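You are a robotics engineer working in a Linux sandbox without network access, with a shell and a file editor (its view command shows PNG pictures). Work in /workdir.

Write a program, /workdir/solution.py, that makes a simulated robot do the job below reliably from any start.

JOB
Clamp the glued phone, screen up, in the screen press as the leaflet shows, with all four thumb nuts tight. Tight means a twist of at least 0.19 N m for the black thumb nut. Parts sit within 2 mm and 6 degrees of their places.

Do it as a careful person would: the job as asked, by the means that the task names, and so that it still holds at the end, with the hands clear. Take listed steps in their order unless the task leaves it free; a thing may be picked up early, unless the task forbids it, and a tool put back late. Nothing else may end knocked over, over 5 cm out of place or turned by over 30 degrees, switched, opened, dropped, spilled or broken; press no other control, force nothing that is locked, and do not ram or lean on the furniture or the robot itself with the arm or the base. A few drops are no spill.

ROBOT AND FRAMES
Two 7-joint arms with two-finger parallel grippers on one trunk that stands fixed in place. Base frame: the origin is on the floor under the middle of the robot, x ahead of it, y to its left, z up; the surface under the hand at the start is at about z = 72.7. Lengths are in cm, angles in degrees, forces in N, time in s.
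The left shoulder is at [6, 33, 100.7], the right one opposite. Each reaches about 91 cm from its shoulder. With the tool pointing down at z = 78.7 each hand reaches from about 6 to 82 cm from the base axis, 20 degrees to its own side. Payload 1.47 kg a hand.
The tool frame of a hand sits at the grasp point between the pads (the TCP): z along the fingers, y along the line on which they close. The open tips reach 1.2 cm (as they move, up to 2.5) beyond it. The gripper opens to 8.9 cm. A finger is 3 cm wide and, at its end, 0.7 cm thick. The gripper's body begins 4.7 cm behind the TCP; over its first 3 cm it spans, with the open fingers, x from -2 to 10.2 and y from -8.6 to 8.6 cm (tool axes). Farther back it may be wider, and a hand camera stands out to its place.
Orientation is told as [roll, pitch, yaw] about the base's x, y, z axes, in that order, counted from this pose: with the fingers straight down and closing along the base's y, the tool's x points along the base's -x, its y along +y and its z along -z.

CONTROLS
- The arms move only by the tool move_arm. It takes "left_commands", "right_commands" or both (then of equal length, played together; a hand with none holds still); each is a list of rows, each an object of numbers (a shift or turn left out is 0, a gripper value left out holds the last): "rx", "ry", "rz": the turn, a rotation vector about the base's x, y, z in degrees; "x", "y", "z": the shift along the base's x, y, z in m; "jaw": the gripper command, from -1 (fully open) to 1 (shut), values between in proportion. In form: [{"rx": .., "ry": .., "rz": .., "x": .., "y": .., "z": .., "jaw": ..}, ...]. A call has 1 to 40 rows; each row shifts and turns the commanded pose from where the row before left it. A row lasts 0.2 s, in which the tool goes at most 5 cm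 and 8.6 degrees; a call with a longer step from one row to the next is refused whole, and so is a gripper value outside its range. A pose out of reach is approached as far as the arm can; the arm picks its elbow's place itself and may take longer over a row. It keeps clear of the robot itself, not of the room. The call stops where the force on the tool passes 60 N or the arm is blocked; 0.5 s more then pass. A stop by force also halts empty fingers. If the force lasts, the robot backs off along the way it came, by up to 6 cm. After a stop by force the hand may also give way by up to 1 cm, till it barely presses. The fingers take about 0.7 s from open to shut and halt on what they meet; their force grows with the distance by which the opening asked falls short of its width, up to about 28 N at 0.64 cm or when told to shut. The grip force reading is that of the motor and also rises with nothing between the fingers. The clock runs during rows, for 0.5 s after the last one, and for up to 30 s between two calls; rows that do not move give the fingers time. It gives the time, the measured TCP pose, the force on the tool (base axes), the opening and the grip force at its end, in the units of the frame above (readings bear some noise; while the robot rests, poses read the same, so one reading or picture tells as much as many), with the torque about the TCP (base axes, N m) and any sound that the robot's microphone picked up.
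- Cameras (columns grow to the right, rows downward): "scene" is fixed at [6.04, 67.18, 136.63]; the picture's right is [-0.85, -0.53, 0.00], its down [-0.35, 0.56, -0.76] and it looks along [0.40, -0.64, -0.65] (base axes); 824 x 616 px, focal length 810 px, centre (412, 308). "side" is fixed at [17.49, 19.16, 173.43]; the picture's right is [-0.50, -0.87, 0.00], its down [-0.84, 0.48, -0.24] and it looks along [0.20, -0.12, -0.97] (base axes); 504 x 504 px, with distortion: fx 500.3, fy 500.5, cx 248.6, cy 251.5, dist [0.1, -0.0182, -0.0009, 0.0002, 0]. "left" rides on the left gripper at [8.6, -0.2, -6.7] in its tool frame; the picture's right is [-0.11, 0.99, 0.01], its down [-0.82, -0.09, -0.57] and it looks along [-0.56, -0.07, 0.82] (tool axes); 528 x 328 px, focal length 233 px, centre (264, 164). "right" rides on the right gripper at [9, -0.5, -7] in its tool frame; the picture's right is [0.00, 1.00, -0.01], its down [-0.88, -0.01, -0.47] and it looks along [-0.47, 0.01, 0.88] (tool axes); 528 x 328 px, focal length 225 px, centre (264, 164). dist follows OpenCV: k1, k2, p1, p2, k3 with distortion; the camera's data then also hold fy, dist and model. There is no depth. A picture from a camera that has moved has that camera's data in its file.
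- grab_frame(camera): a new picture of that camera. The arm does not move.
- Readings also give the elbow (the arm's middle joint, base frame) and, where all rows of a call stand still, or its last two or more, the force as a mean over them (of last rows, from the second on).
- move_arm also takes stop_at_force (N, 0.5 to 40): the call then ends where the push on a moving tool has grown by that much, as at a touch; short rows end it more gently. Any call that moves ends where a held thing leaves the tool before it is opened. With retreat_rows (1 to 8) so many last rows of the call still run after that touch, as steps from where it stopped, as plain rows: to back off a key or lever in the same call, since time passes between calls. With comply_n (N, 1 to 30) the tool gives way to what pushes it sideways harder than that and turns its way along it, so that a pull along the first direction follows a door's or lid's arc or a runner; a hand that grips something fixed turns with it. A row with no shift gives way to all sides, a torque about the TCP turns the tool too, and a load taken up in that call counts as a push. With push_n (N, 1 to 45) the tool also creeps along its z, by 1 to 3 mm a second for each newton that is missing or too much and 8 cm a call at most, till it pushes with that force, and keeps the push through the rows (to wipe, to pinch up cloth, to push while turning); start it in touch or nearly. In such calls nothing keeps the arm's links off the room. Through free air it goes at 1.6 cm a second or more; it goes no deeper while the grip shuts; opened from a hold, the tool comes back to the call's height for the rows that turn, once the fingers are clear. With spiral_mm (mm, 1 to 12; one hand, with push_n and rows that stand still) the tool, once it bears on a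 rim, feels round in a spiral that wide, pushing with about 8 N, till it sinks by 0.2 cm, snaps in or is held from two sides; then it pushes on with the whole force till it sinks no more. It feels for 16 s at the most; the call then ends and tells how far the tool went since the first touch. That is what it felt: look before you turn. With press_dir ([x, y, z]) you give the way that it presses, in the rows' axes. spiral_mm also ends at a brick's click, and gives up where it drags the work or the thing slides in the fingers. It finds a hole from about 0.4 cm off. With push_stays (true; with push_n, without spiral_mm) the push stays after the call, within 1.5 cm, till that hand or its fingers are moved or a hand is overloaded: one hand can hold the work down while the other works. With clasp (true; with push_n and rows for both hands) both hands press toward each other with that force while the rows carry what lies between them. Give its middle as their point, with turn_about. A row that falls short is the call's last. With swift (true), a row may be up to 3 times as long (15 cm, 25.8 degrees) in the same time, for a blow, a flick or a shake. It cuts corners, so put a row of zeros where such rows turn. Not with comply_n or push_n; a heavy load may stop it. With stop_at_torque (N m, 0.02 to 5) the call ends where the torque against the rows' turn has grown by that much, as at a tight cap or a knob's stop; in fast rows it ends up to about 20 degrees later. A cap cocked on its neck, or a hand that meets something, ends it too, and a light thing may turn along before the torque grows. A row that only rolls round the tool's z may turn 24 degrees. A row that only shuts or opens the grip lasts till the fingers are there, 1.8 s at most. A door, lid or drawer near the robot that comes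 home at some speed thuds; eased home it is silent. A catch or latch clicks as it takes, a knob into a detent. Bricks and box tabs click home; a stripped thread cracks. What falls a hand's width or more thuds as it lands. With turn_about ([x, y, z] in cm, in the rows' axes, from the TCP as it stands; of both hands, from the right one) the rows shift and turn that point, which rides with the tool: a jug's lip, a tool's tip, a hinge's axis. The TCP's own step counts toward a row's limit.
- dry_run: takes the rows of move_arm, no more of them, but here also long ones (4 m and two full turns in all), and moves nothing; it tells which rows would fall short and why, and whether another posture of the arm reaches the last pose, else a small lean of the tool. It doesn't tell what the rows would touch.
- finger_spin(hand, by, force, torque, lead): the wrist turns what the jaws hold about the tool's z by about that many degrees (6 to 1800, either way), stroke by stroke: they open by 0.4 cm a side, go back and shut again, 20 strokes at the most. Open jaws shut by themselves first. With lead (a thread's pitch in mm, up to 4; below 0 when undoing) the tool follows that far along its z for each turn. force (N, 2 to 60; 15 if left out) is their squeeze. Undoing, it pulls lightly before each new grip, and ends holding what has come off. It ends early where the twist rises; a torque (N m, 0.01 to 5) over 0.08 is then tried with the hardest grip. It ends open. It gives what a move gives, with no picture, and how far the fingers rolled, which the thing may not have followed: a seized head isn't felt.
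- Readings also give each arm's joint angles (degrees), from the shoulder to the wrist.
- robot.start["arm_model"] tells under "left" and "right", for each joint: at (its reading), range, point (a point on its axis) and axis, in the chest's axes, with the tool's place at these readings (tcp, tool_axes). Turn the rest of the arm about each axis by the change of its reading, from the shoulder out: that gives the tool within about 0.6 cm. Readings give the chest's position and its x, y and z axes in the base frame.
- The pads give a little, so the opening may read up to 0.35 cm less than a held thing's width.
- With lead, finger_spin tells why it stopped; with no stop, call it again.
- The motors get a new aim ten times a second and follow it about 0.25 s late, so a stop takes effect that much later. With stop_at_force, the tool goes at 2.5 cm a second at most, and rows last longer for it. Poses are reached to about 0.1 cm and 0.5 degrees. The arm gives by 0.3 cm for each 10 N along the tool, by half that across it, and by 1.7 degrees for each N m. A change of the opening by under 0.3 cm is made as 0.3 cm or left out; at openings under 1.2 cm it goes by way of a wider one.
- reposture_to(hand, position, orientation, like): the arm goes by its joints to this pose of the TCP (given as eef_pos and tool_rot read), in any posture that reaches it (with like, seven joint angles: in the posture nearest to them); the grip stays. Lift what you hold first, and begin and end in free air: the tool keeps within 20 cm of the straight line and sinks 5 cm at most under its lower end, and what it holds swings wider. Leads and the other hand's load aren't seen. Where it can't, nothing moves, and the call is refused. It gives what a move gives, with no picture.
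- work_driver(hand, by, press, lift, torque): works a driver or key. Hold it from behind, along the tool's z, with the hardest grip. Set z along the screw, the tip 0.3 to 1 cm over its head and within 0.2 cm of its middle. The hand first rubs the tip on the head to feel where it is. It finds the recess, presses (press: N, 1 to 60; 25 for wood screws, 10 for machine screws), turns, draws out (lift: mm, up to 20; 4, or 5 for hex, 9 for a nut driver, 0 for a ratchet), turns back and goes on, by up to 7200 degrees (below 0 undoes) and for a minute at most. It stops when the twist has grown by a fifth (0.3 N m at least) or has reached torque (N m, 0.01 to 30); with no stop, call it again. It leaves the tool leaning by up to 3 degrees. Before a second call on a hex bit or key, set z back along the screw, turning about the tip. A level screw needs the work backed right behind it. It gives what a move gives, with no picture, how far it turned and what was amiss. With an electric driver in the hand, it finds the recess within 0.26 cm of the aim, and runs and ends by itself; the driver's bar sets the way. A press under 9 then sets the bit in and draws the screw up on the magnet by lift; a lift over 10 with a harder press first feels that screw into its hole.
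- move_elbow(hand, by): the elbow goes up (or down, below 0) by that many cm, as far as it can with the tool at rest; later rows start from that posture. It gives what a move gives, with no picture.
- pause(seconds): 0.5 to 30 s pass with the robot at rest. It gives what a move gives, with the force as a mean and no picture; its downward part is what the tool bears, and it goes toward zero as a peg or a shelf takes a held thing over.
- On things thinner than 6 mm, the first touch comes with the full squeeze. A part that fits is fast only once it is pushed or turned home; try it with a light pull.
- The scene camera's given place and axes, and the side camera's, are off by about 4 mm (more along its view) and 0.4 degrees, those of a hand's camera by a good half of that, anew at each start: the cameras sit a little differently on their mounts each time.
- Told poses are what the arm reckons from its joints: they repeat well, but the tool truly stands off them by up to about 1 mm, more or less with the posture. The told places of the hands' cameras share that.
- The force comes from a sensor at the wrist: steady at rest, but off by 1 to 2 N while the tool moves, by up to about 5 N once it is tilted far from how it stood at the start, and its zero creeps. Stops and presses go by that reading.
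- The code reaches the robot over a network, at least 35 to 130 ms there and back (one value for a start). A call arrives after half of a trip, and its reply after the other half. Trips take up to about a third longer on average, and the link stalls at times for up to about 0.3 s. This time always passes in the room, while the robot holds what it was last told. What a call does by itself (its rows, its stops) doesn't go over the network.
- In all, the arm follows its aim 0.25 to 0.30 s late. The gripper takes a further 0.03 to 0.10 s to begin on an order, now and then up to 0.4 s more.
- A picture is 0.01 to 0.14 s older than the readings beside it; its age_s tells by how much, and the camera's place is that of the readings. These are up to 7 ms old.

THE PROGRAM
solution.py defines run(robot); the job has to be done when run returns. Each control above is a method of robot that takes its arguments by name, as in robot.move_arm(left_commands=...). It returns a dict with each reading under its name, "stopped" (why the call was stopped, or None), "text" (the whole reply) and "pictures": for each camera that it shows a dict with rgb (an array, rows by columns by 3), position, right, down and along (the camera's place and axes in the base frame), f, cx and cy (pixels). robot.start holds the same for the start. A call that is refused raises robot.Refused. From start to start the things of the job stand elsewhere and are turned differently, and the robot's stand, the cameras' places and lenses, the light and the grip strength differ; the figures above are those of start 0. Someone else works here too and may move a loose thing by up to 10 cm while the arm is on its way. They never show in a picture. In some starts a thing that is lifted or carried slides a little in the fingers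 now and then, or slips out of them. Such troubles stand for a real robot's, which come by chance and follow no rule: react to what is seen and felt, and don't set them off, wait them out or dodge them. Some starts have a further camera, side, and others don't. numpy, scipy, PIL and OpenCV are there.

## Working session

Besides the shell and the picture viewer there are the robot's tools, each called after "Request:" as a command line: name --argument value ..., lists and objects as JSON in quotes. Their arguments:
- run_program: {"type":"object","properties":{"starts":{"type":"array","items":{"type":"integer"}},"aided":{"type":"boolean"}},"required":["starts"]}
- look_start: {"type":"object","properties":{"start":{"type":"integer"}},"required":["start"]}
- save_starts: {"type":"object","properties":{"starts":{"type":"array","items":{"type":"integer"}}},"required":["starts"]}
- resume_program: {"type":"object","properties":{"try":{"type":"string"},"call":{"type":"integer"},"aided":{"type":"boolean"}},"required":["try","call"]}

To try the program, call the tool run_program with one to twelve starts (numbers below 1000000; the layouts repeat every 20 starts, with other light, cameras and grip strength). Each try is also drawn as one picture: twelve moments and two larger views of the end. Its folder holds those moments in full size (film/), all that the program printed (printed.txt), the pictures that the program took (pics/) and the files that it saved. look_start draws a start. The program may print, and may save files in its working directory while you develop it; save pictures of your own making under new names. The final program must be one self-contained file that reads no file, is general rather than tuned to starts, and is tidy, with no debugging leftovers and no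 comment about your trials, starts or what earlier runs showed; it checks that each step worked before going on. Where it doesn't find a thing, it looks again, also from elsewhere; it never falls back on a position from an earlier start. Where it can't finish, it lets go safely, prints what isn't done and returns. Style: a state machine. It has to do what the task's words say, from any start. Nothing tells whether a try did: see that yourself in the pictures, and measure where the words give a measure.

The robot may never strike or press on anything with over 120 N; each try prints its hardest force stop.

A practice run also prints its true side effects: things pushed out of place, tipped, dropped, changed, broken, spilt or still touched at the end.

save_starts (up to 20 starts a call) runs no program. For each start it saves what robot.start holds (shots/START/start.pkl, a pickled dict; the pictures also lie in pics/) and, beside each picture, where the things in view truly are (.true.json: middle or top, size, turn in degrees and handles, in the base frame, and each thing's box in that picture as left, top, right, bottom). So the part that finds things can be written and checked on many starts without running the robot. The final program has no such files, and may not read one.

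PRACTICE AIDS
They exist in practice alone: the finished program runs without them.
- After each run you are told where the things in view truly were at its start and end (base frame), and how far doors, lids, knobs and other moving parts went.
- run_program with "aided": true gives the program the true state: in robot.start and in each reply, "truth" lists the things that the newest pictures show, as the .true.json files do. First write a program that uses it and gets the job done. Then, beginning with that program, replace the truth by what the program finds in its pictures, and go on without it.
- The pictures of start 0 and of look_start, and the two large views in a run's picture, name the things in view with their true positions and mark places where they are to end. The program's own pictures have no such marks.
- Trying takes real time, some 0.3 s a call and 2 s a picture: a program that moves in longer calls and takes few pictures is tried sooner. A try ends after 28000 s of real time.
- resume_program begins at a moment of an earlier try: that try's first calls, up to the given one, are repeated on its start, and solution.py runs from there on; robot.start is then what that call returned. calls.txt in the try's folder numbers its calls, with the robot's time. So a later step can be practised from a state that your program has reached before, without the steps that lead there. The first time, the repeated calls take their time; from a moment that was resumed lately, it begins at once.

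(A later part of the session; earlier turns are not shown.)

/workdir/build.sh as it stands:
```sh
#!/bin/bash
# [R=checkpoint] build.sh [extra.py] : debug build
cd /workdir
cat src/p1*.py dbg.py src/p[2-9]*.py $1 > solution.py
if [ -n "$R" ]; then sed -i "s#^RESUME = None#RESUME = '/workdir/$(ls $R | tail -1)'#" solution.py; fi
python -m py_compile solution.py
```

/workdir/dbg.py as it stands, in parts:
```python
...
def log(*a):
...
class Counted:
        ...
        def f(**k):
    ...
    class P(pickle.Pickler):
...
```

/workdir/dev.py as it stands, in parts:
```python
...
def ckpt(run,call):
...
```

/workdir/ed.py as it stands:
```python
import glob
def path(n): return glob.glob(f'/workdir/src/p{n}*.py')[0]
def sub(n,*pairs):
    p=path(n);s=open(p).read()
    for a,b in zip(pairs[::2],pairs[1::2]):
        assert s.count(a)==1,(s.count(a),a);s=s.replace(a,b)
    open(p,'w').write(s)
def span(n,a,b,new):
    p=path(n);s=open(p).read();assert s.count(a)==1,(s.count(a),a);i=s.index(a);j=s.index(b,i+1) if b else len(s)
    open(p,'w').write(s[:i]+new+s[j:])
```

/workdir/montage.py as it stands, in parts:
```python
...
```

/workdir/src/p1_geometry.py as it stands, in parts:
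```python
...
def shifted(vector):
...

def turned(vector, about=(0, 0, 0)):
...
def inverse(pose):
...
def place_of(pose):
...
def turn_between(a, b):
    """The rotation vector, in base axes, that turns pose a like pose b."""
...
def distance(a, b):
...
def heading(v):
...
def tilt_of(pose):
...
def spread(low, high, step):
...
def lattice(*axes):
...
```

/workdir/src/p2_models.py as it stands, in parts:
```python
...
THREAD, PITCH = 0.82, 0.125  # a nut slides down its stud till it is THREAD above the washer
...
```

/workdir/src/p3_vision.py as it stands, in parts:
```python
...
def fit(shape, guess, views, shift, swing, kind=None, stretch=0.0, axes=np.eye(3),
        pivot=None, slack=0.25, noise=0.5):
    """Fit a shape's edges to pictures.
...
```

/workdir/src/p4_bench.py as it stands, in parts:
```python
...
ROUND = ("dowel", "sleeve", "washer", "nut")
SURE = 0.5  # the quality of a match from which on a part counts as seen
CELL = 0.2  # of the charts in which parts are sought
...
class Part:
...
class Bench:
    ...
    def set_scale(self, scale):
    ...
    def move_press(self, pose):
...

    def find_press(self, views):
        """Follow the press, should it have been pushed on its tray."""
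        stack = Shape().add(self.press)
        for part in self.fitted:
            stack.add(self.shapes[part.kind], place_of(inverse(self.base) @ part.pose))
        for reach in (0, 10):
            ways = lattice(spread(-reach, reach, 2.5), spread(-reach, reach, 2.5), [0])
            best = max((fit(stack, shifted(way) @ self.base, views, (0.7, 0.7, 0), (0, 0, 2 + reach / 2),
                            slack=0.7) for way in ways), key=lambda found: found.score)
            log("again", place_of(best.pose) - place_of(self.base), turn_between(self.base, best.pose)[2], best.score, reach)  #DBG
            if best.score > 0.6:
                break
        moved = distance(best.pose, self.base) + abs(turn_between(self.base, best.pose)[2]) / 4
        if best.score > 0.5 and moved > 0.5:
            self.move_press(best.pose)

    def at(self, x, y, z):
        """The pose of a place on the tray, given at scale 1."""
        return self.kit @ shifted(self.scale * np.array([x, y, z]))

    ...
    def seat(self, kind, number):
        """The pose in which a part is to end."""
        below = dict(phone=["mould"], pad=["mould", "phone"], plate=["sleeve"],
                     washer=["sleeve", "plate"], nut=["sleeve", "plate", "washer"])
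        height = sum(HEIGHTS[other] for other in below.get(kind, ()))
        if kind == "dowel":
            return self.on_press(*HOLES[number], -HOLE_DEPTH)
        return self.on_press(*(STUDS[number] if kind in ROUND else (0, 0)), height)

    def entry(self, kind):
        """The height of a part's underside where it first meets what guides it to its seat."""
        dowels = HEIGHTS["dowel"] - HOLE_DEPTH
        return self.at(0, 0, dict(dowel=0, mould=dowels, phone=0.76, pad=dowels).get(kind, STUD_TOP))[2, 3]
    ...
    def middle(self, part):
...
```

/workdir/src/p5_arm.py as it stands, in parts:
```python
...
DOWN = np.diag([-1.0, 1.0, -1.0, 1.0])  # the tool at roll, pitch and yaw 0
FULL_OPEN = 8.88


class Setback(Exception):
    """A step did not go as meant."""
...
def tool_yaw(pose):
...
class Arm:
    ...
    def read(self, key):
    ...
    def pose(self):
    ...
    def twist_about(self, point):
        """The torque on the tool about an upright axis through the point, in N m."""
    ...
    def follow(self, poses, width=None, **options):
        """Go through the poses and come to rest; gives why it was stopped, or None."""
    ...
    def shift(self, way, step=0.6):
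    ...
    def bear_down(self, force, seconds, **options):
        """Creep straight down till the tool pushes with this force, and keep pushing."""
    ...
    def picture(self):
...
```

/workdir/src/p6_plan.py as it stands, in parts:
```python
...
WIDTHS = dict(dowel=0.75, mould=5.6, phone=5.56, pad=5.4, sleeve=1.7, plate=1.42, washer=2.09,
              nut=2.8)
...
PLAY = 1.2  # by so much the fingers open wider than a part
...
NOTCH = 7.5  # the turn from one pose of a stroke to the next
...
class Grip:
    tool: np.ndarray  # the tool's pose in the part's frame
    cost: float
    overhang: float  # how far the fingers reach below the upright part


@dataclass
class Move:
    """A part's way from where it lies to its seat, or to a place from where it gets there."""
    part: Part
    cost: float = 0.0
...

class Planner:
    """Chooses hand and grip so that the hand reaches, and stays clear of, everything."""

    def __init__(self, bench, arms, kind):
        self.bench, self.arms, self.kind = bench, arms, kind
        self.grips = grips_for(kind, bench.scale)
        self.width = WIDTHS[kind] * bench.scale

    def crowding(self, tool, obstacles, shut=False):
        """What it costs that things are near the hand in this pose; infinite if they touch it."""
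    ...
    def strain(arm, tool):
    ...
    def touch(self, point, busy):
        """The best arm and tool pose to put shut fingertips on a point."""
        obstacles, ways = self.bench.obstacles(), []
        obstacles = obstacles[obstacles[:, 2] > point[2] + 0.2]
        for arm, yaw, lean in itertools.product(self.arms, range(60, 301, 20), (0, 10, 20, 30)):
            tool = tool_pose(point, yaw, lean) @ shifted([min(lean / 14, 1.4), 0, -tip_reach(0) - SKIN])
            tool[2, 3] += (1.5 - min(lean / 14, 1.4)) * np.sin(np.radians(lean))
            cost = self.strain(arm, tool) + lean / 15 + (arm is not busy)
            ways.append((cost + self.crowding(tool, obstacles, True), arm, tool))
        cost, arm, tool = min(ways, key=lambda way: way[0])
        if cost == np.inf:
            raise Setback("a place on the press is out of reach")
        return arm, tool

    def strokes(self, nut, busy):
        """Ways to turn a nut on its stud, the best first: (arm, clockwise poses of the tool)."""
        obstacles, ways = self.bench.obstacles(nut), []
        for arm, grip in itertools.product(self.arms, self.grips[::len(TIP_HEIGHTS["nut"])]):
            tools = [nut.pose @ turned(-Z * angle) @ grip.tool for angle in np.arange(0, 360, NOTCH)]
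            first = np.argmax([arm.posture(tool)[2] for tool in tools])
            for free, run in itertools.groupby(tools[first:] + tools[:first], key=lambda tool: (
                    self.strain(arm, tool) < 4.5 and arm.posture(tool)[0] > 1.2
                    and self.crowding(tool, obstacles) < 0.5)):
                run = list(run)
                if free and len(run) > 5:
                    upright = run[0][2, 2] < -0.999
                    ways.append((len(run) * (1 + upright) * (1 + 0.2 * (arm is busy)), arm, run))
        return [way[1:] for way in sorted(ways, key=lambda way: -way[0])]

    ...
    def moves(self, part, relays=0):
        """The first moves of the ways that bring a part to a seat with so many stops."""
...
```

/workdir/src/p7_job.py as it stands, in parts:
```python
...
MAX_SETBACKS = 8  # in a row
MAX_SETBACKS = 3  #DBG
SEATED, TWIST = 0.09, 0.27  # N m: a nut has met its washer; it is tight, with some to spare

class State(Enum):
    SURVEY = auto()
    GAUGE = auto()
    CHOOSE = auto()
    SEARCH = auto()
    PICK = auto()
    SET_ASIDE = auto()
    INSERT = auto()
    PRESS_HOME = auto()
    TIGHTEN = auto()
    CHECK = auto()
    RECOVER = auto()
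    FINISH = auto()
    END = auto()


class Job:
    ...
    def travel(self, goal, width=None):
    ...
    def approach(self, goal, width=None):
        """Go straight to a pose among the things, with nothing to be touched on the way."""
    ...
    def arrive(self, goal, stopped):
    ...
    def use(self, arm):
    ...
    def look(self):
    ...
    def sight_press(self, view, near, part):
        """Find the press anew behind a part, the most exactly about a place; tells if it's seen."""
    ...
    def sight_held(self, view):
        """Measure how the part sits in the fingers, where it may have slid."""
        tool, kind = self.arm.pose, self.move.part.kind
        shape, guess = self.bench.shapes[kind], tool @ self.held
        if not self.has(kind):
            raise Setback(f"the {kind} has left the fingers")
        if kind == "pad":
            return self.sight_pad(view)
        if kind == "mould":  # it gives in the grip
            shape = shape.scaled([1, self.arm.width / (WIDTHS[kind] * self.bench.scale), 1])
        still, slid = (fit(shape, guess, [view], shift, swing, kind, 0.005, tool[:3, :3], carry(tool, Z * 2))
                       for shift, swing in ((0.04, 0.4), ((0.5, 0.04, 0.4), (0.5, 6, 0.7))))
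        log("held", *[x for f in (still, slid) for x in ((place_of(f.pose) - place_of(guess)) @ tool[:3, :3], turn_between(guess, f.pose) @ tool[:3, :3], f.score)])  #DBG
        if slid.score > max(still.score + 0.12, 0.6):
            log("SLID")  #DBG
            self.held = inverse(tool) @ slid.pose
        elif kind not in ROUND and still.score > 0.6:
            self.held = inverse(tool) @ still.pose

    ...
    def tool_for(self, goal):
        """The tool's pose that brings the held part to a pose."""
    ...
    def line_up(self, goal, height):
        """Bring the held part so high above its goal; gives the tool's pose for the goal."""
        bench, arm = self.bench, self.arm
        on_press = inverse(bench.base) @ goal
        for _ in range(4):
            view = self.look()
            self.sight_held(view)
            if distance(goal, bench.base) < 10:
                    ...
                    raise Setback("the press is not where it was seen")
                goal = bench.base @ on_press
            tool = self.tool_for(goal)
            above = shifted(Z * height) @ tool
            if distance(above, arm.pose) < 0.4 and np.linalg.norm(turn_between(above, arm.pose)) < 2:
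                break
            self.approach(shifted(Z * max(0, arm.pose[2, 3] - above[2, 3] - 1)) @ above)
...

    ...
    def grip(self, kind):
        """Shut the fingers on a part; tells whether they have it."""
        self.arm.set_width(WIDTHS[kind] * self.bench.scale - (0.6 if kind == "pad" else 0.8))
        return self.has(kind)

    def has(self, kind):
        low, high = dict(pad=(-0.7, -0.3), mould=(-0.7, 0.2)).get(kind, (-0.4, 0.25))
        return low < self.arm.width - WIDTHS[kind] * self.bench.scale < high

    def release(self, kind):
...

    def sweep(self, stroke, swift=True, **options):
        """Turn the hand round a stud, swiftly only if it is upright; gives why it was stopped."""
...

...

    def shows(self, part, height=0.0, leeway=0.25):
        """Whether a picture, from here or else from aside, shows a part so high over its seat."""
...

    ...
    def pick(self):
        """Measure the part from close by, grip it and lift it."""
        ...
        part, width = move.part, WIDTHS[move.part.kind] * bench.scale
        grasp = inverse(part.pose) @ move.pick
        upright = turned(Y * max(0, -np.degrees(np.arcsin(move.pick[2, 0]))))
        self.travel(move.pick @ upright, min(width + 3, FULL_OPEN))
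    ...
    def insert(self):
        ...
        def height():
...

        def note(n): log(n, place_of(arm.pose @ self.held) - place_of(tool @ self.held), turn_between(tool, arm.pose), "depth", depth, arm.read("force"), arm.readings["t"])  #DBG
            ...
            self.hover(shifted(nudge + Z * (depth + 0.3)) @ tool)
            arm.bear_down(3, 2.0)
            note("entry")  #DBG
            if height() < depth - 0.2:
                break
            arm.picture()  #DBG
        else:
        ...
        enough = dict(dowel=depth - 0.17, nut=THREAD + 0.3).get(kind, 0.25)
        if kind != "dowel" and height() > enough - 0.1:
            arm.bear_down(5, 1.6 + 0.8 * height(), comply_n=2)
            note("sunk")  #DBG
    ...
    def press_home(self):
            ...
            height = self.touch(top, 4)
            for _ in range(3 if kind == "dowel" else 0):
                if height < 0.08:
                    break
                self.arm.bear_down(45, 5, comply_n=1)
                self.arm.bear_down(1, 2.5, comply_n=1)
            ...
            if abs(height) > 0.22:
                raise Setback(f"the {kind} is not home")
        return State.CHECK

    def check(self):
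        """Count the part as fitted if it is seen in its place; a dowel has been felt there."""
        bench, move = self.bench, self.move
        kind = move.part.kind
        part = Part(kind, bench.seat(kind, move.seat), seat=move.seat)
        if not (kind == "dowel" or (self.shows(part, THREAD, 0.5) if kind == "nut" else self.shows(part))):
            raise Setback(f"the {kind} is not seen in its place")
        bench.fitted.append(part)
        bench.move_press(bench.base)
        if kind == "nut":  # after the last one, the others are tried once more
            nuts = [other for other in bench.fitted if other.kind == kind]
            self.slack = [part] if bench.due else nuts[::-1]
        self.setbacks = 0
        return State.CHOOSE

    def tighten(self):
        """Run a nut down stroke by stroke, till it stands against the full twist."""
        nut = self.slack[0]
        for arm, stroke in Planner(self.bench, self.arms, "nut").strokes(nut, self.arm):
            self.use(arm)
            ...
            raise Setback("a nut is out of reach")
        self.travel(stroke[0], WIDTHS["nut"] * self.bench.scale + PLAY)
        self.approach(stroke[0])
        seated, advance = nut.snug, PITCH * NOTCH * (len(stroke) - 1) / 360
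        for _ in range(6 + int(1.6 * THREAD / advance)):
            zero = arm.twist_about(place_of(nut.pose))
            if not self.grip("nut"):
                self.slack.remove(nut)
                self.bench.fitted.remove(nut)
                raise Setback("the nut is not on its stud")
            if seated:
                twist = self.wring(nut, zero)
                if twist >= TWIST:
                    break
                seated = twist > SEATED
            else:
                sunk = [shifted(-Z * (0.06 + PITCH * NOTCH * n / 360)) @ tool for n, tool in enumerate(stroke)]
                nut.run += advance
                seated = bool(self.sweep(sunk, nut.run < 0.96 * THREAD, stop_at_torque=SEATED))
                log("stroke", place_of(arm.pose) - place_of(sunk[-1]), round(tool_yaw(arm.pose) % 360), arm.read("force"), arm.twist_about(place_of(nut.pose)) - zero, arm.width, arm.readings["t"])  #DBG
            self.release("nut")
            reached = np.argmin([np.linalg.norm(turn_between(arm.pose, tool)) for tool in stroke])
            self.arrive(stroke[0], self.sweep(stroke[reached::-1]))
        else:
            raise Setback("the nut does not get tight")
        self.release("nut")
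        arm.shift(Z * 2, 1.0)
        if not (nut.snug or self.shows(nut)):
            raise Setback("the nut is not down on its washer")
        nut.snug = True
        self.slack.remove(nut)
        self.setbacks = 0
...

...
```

```bash
cd /workdir && python - <<'E'
from ed import *
span(4,'    def find_press','    def at(self','''    def find_press(self, views):
        """Follow the press, should it have been pushed on its tray."""
        for reach in (0, 10):
            ways = lattice(spread(-reach, reach, 2.5), spread(-reach, reach, 2.5), [0])
            best = max((fit(self.press, shifted(way) @ self.base, views, (0.7, 0.7, 0),
                            (0, 0, 2 + reach / 2), slack=0.7) for way in ways), key=lambda f: f.score)
            log("again", place_of(best.pose) - place_of(self.base), turn_between(self.base, best.pose)[2], best.score, reach)  #DBG
            if best.score > 0.55:
                if distance(best.pose, self.base) + abs(turn_between(self.base, best.pose)[2]) / 4 > 0.5:
                    self.move_press(best.pose)
                return

''')
# planner: pinches
sub(6,'''    def strokes(self, nut, busy):''','''    def pinches(self, dowel, busy):
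        """The best arm, and two of its poses, to pinch a fitted dowel from two directions."""
        obstacles, ways = self.bench.obstacles(dowel), []
        tools = [(grip.cost, dowel.pose @ turned(Z * angle) @ grip.tool)
                 for grip in self.grips if grip.upright for angle in range(0, 360, 15)]
        for arm in self.arms:
            rated = [(cost + self.strain(arm, tool), tool) for cost, tool in tools]
            rated = [(cost + self.crowding(tool, obstacles), tool) for cost, tool in rated if cost < np.inf]
            ways += [(a[0] + b[0] + 12 * abs(a[1][:, 1] @ b[1][:, 1]) + (arm is not busy), arm, a[1], b[1])
                     for a, b in itertools.combinations(rated, 2)]
        return cheapest(ways)

    def strokes(self, nut, busy):''',
'''        cost, arm, tool = min(ways, key=lambda way: way[0])
        if cost == np.inf:
            raise Setback("a place on the press is out of reach")
        return arm, tool
''','''        return cheapest(ways)
''',
'''class Planner:''','''def cheapest(ways):
    """The way, given as (cost, ...), that costs least."""
    cost, *way = min(ways, key=lambda way: way[0], default=[np.inf])
    if cost == np.inf:
        raise Setback("a place on the press is out of reach")
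    return way


class Planner:''',
'''    overhang: float  # how far the fingers reach below the upright part
''','''    overhang: float  # how far the fingers reach below the upright part

    @property
    def upright(self):
        """Whether it is a grip from above on the standing part."""
        return self.tool[2, 2] < -0.8
''')
sub(7,'''    PRESS_HOME = auto()
''','''    PRESS_HOME = auto()
    STRAIGHTEN = auto()
''',
'''        grasp = inverse(part.pose) @ move.pick
''','''        grasp = move.grip.tool
        part.pose = move.pick @ inverse(grasp)  # the one of its like poses that the grip is made for
''',
'''(0.6 if kind == "pad" else 0.8))''','''(0.6 if kind in SOFT else 0.8))''',
'''        low, high = dict(pad=(-0.7, -0.3), mould=(-0.7, 0.2)).get(kind, (-0.4, 0.25))
        return low < self.arm.width - WIDTHS[kind] * self.bench.scale < high
''','''        """Whether the opening suits a held part; soft ones give so much that it takes a look too."""
        return -0.25 < WIDTHS[kind] * self.bench.scale - self.arm.width < (0.75 if kind in SOFT else 0.4)
''',
'''        if slid.score > max(still.score + 0.12, 0.6):''','''        if max(still.score, slid.score) < 0.45 and kind not in ROUND:
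            raise Setback(f"the {kind} is not seen in the fingers")
        if slid.score > max(still.score + 0.12, 0.6):''',
'''            arm.bear_down(3, 2.0)
''','''            arm.bear_down(15 if kind == "dowel" else 3, 2.0)
''',
'''            if height() < depth - 0.2:
                break
            arm.picture()  #DBG''','''            if height() < depth - 0.2:
                break
            arm.picture()  #DBG''',
'''        if kind != "dowel" and height() > enough - 0.1:
''','''        if kind == "dowel":
            arm.bear_down(24, 2.0, comply_n=2)
            note("pushed")  #DBG
            arm.bear_down(1, 2.0, comply_n=2)
            note("eased")  #DBG
        elif height() > enough - 0.1:
''',
'''            for _ in range(3 if kind == "dowel" else 0):
                if height < 0.08:
                    break
''','''            for enough in (0.06, 0.16, 0.2) if kind == "dowel" else ():
                if height < enough:
                    break
''',
'''                raise Setback(f"the {kind} is not home")
        return State.CHECK
''','''                raise Setback(f"the {kind} is not home")
        return State.STRAIGHTEN if kind == "dowel" else State.CHECK

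    def straighten(self):
        """A tight dowel keeps any lean that it got: pinch it upright from two directions."""
        bench, seat = self.bench, self.move.seat
        dowel = Part("dowel", bench.seat("dowel", seat))
        arm, *tools = Planner(bench, self.arms, "dowel").pinches(dowel, self.arm)
        self.use(arm)
        for grasp in inverse(dowel.pose) @ tools:
            self.travel(dowel.pose @ grasp, WIDTHS["dowel"] + PLAY)
            self.approach(shifted(Z * 3) @ dowel.pose @ grasp)
            self.sight_press(self.look(), dowel.pose, dowel)
            self.approach(bench.seat("dowel", seat) @ grasp)
            if not self.grip("dowel"):
                raise Setback("the dowel is not in its hole")
            log("pinch", round(tool_yaw(arm.pose)), arm.width, arm.read("force"))  #DBG
            self.release("dowel")
            arm.shift(Z * 3, 1.0)
        arm.picture()  #DBG
        return State.CHECK
''')
sub(4,'''SURE = 0.5''','''SOFT = ("mould", "pad")
SURE = 0.5''')
E
grep -n "dowel" src/p7_job.py | head -40; grep -h "entry\|spiral" runs/0{1,2}*/log.txt | grep "depth 0\.[89]" | cut -c1-130 | head -30
```

```text
198:        """Lay the pad's long, hanging end down beyond its dowel and draw it over that."""
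206:        arm, tool = Planner(self.bench, self.arms, "dowel").touch(point, self.arm)
354:                return State.PRESS_HOME if kind == "dowel" else State.CHECK
437:            arm.bear_down(15 if kind == "dowel" else 3, 2.0)
445:        enough = dict(dowel=depth - 0.17, nut=THREAD + 0.3).get(kind, 0.25)
446:        if kind == "dowel":
462:        return State.PRESS_HOME if kind in ("dowel", "pad") else State.CHECK
465:        """Press on a dowel, which may sit tighter than the fingers hold it, or on the pad's ends."""
467:        for number in [self.move.seat] if kind == "dowel" else range(len(HOLES)):
468:            top = carry(bench.seat("dowel", number), Z * HEIGHTS["dowel"] * bench.scale)
470:            for enough in (0.06, 0.16, 0.2) if kind == "dowel" else ():
479:        return State.STRAIGHTEN if kind == "dowel" else State.CHECK
482:        """A tight dowel keeps any lean that it got: pinch it upright from two directions."""
484:        dowel = Part("dowel", bench.seat("dowel", seat))
485:        arm, *tools = Planner(bench, self.arms, "dowel").pinches(dowel, self.arm)
487:        for grasp in inverse(dowel.pose) @ tools:
488:            self.travel(dowel.pose @ grasp, WIDTHS["dowel"] + PLAY)
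489:            self.approach(shifted(Z * 3) @ dowel.pose @ grasp)
490:            self.sight_press(self.look(), dowel.pose, dowel)
491:            self.approach(bench.seat("dowel", seat) @ grasp)
492:            if not self.grip("dowel"):
493:                raise Setback("the dowel is not in its hole")
495:            self.release("dowel")
501:        """Count the part as fitted if it is seen in its place; a dowel has been felt there."""
505:        if not (kind == "dowel" or (self.shows(part, THREAD, 0.5) if kind == "nut" else self.shows(part))):
[63] entry [-0.03  0.04  0.74] [-0.07  0.04  0.2 ] depth 0.886 [ 0.  -0.1  0.5] 116.3
[65] spiral [-0.14  0.19  0.42] [-1.43 -1.4  -1.29] depth 0.886 [-0.1  0.   0.4] 127.0
[117] entry [-0.06 -0.04  0.18] [0.1  0.18 0.1 ] depth 0.886 [-0.2  0.   0. ] 224.4
[97] entry [-0.05 -0.01  0.8 ] [ 0.19  0.27 -0.  ] depth 0.886 [-0.2 -0.2  0.3] 189.5
[99] spiral [-0.06 -0.06 -0.01] [ 0.09  0.1  -0.1 ] depth 0.886 [-0.7  0.2  1.1] 193.3
```

```bash
cd /workdir && python - <<'E'
from ed import *
sub(7,'''            arm.bear_down(15 if kind == "dowel" else 3, 2.0)
''','''            arm.bear_down(3, 2.0)
            if kind == "dowel" and height() > 0.3:  # it may be a tight fit
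                note("first")  #DBG
                arm.bear_down(9, 2.4)
''','''        if kind == "dowel":
            arm.bear_down(24, 2.0, comply_n=2)
            note("pushed")  #DBG
            arm.bear_down(1, 2.0, comply_n=2)
            note("eased")  #DBG
        elif height() > enough - 0.1:
''','''        if kind != "dowel" and height() > enough - 0.1:
''',
'''SEATED, TWIST = 0.09, 0.27  # N m: a nut has met its washer; it is tight, with some to spare''',
'''SEATED, TIGHT, TWIST = 0.14, 0.22, 0.28  # N m: a nut has met its washer; is surely tight; the aim''',
'''            tool = self.tool_for(goal)
            above''','''            tool = self.tool_for(goal)
            if np.linalg.norm(turn_between(tool, self.move.place)) > 20:
                raise Setback(f"the {self.move.part.kind} has turned in the fingers")
            above''')
span(7,'    def sweep','    def shows','''    def sweep(self, angle, axis, fast, then=(), **options):
        """Turn the hand clockwise round a stud, and go on; gives why it was stopped, or None."""
        start = self.arm.pose
        if fast and start[2, 2] < -0.999:  # a mere roll may go in long steps
            poses = [start @ turned(Z * angle * s) for s in spread(0, 1, 22.6 / (abs(angle) + 0.1))]
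        else:
            poses = [shifted(-Z * PITCH * angle * s / 360) @ turned(-Z * angle * s, axis) @ start
                     for s in spread(0, 1, 7.6 / (abs(angle) + 0.1))]
        return self.arm.follow(poses[1:] + list(then), **options)

    def wring(self, axis, zero):
        """Turn the gripped nut bit by bit, up to the full twist; gives the most that it bore."""
        arm, start, twists = self.arm, self.arm.pose, [0.0]
        while twists[-1] < TWIST and turn_between(arm.pose, start)[2] < 44 and len(twists) < 25:
            arm.follow([turned(-Z * np.clip(25 * (TWIST - twists[-1]), 2, 5), axis) @ arm.pose])
            twists.append(arm.twist_about(axis) - zero)
            if "crack" in arm.readings["text"]: log("CRACK")  #DBG
        log("wring", turn_between(start, arm.pose)[2], np.array(twists[1:]), arm.read("force"))  #DBG
        return max(twists)

''')
span(7,'        self.travel(stroke[0], WIDTHS','        self.release("nut")\n        arm.shift','''        self.travel(stroke[0], WIDTHS["nut"] * self.bench.scale + PLAY)
        self.approach(stroke[0])
        angle, seated, passes = NOTCH * (len(stroke) - 1), nut.snug, 0
        drift = np.zeros(3)  # where the stud is felt to be, from where it was seen
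        for _ in range(6 + int(1.6 * 360 * THREAD / PITCH / angle)):
            axis = place_of(nut.pose) + drift
            zero, push = arm.twist_about(axis), -arm.read("force")
            if not self.grip("nut"):
                self.slack.remove(nut)
                self.bench.fitted.remove(nut)
                raise Setback("the nut is not on its stud")
            push += arm.read("force")
            if seated:
                twist = self.wring(axis, zero)
                seated, passes = twist > SEATED, passes + (twist >= TIGHT)
                if twist >= TWIST or passes == 2:  # else the pads slip before that
                    break
            else:
                nut.run += PITCH * angle / 360
                seated = bool(self.sweep(angle, axis, nut.run < 0.96 * THREAD, stop_at_torque=SEATED))
                log("stroke", place_of(arm.pose) - place_of(stroke[-1]), round(tool_yaw(arm.pose) % 360), push, arm.read("force"), drift[:2], arm.readings["t"])  #DBG
            push += arm.read("force")
            self.release("nut")
            drift += GIVE * (push - arm.read("force")) / 2 * [1, 1, 0]
            back = NOTCH * np.argmin([np.linalg.norm(turn_between(arm.pose, tool)) for tool in stroke])
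            start = shifted(drift) @ stroke[0]
            self.arrive(start, self.sweep(-back, axis, True, [start]))
        else:
            raise Setback("the nut does not get tight")
''')
sub(5,'''FULL_OPEN = 8.88
''','''FULL_OPEN = 8.88
GIVE = 0.015  # cm by which the arm gives across the tool, for each newton
''')
E
./build.sh; cat > t20.py <<'E'
# plans for the lying parts
from dev import *
for r,c,k in (('032_start9',256,'sleeve'),('032_start13',431,'sleeve'),('032_start8',83,'dowel')):
    job=ckpt(r,c);B=job.bench;B.set_scale(B.scale);P=Planner(B,job.arms,k)
    p=[p for p in B.loose if p.kind==k and tilt_of(p.pose)>45][0];print(r,B.middle(p),heading(p.pose[:3,2]))
    for n in range(3):
        t=time.time();M=sorted(P.moves(p,n),key=lambda m:m.cost);print(n,len(M),round(time.time()-t,1))
        for m in M[:3]: print('   ',m.arm.name,round(m.cost,1),np.array([tool_yaw(m.pick)%360,np.degrees(np.arcsin(m.pick[2,0])),tool_yaw(m.place)%360,np.degrees(np.arcsin(m.place[2,0]))]).round(),place_of(inverse(B.kit)@m.goal),round(tilt_of(m.goal)),m.seat)
        if M: break
for r in ('032_start1','032_start8'):
  job=ckpt(r,60);B=job.bench
  for n in (0,1):
    t=time.time();a,*T=Planner(B,job.arms,'dowel').pinches(Part('dowel',B.seat('dowel',n)),job.arm);print(a.name,[(round(tool_yaw(t)%360),round(np.degrees(np.arcsin(t[2,0]))),round(t[2,3]-B.kit[2,3],1)) for t in T],time.time()-t)
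E
python t20.py
```

```text
032_start9 [62.12 22.26 72.96] -172.5218115901602
0 1 0.5
    right 10.8 [  7. -28. 130.  62.] [5.44 4.51 0.9 ] 0 0
032_start13 [65.48 -7.21 74.27] -15.618098831194667
0 0 0.5
1 5 0.6
    right 19.2 [164.  15. 172.  15.] [ 0.12 12.76  0.29] 90 None
    left 19.3 [164.  15. 217.  15.] [ 0.39 29.82  0.29] 90 None
    right 20.0 [344.  -0. 217.   0.] [ 0.39 12.09  0.29] 90 None
032_start8 [ 33.56 -51.52  73.96] 89.0365016299795
0 0 0.1
1 1 1.2
    right 18.9 [ 89. -28. 265.  62.] [  1.94 -32.17  -1.3 ] 0 None
right [(250, 20, np.float64(3.2)), (160, 20, np.float64(3.2))] 0.04811286926269531
left [(100, 0, np.float64(2.8)), (190, 10, np.float64(3.0))] 0.16887283325195312
right [(235, 0, np.float64(2.8)), (145, 0, np.float64(2.8))] 0.13863754272460938
right [(250, 0, np.float64(2.8)), (160, 0, np.float64(2.8))] 0.18834757804870605
```

```bash
cd /workdir && sed -i 's/^MAX_SETBACKS = 3  #DBG/MAX_SETBACKS = 4  #DBG/' src/p7_job.py && ./build.sh
```

```text
(no output)
```

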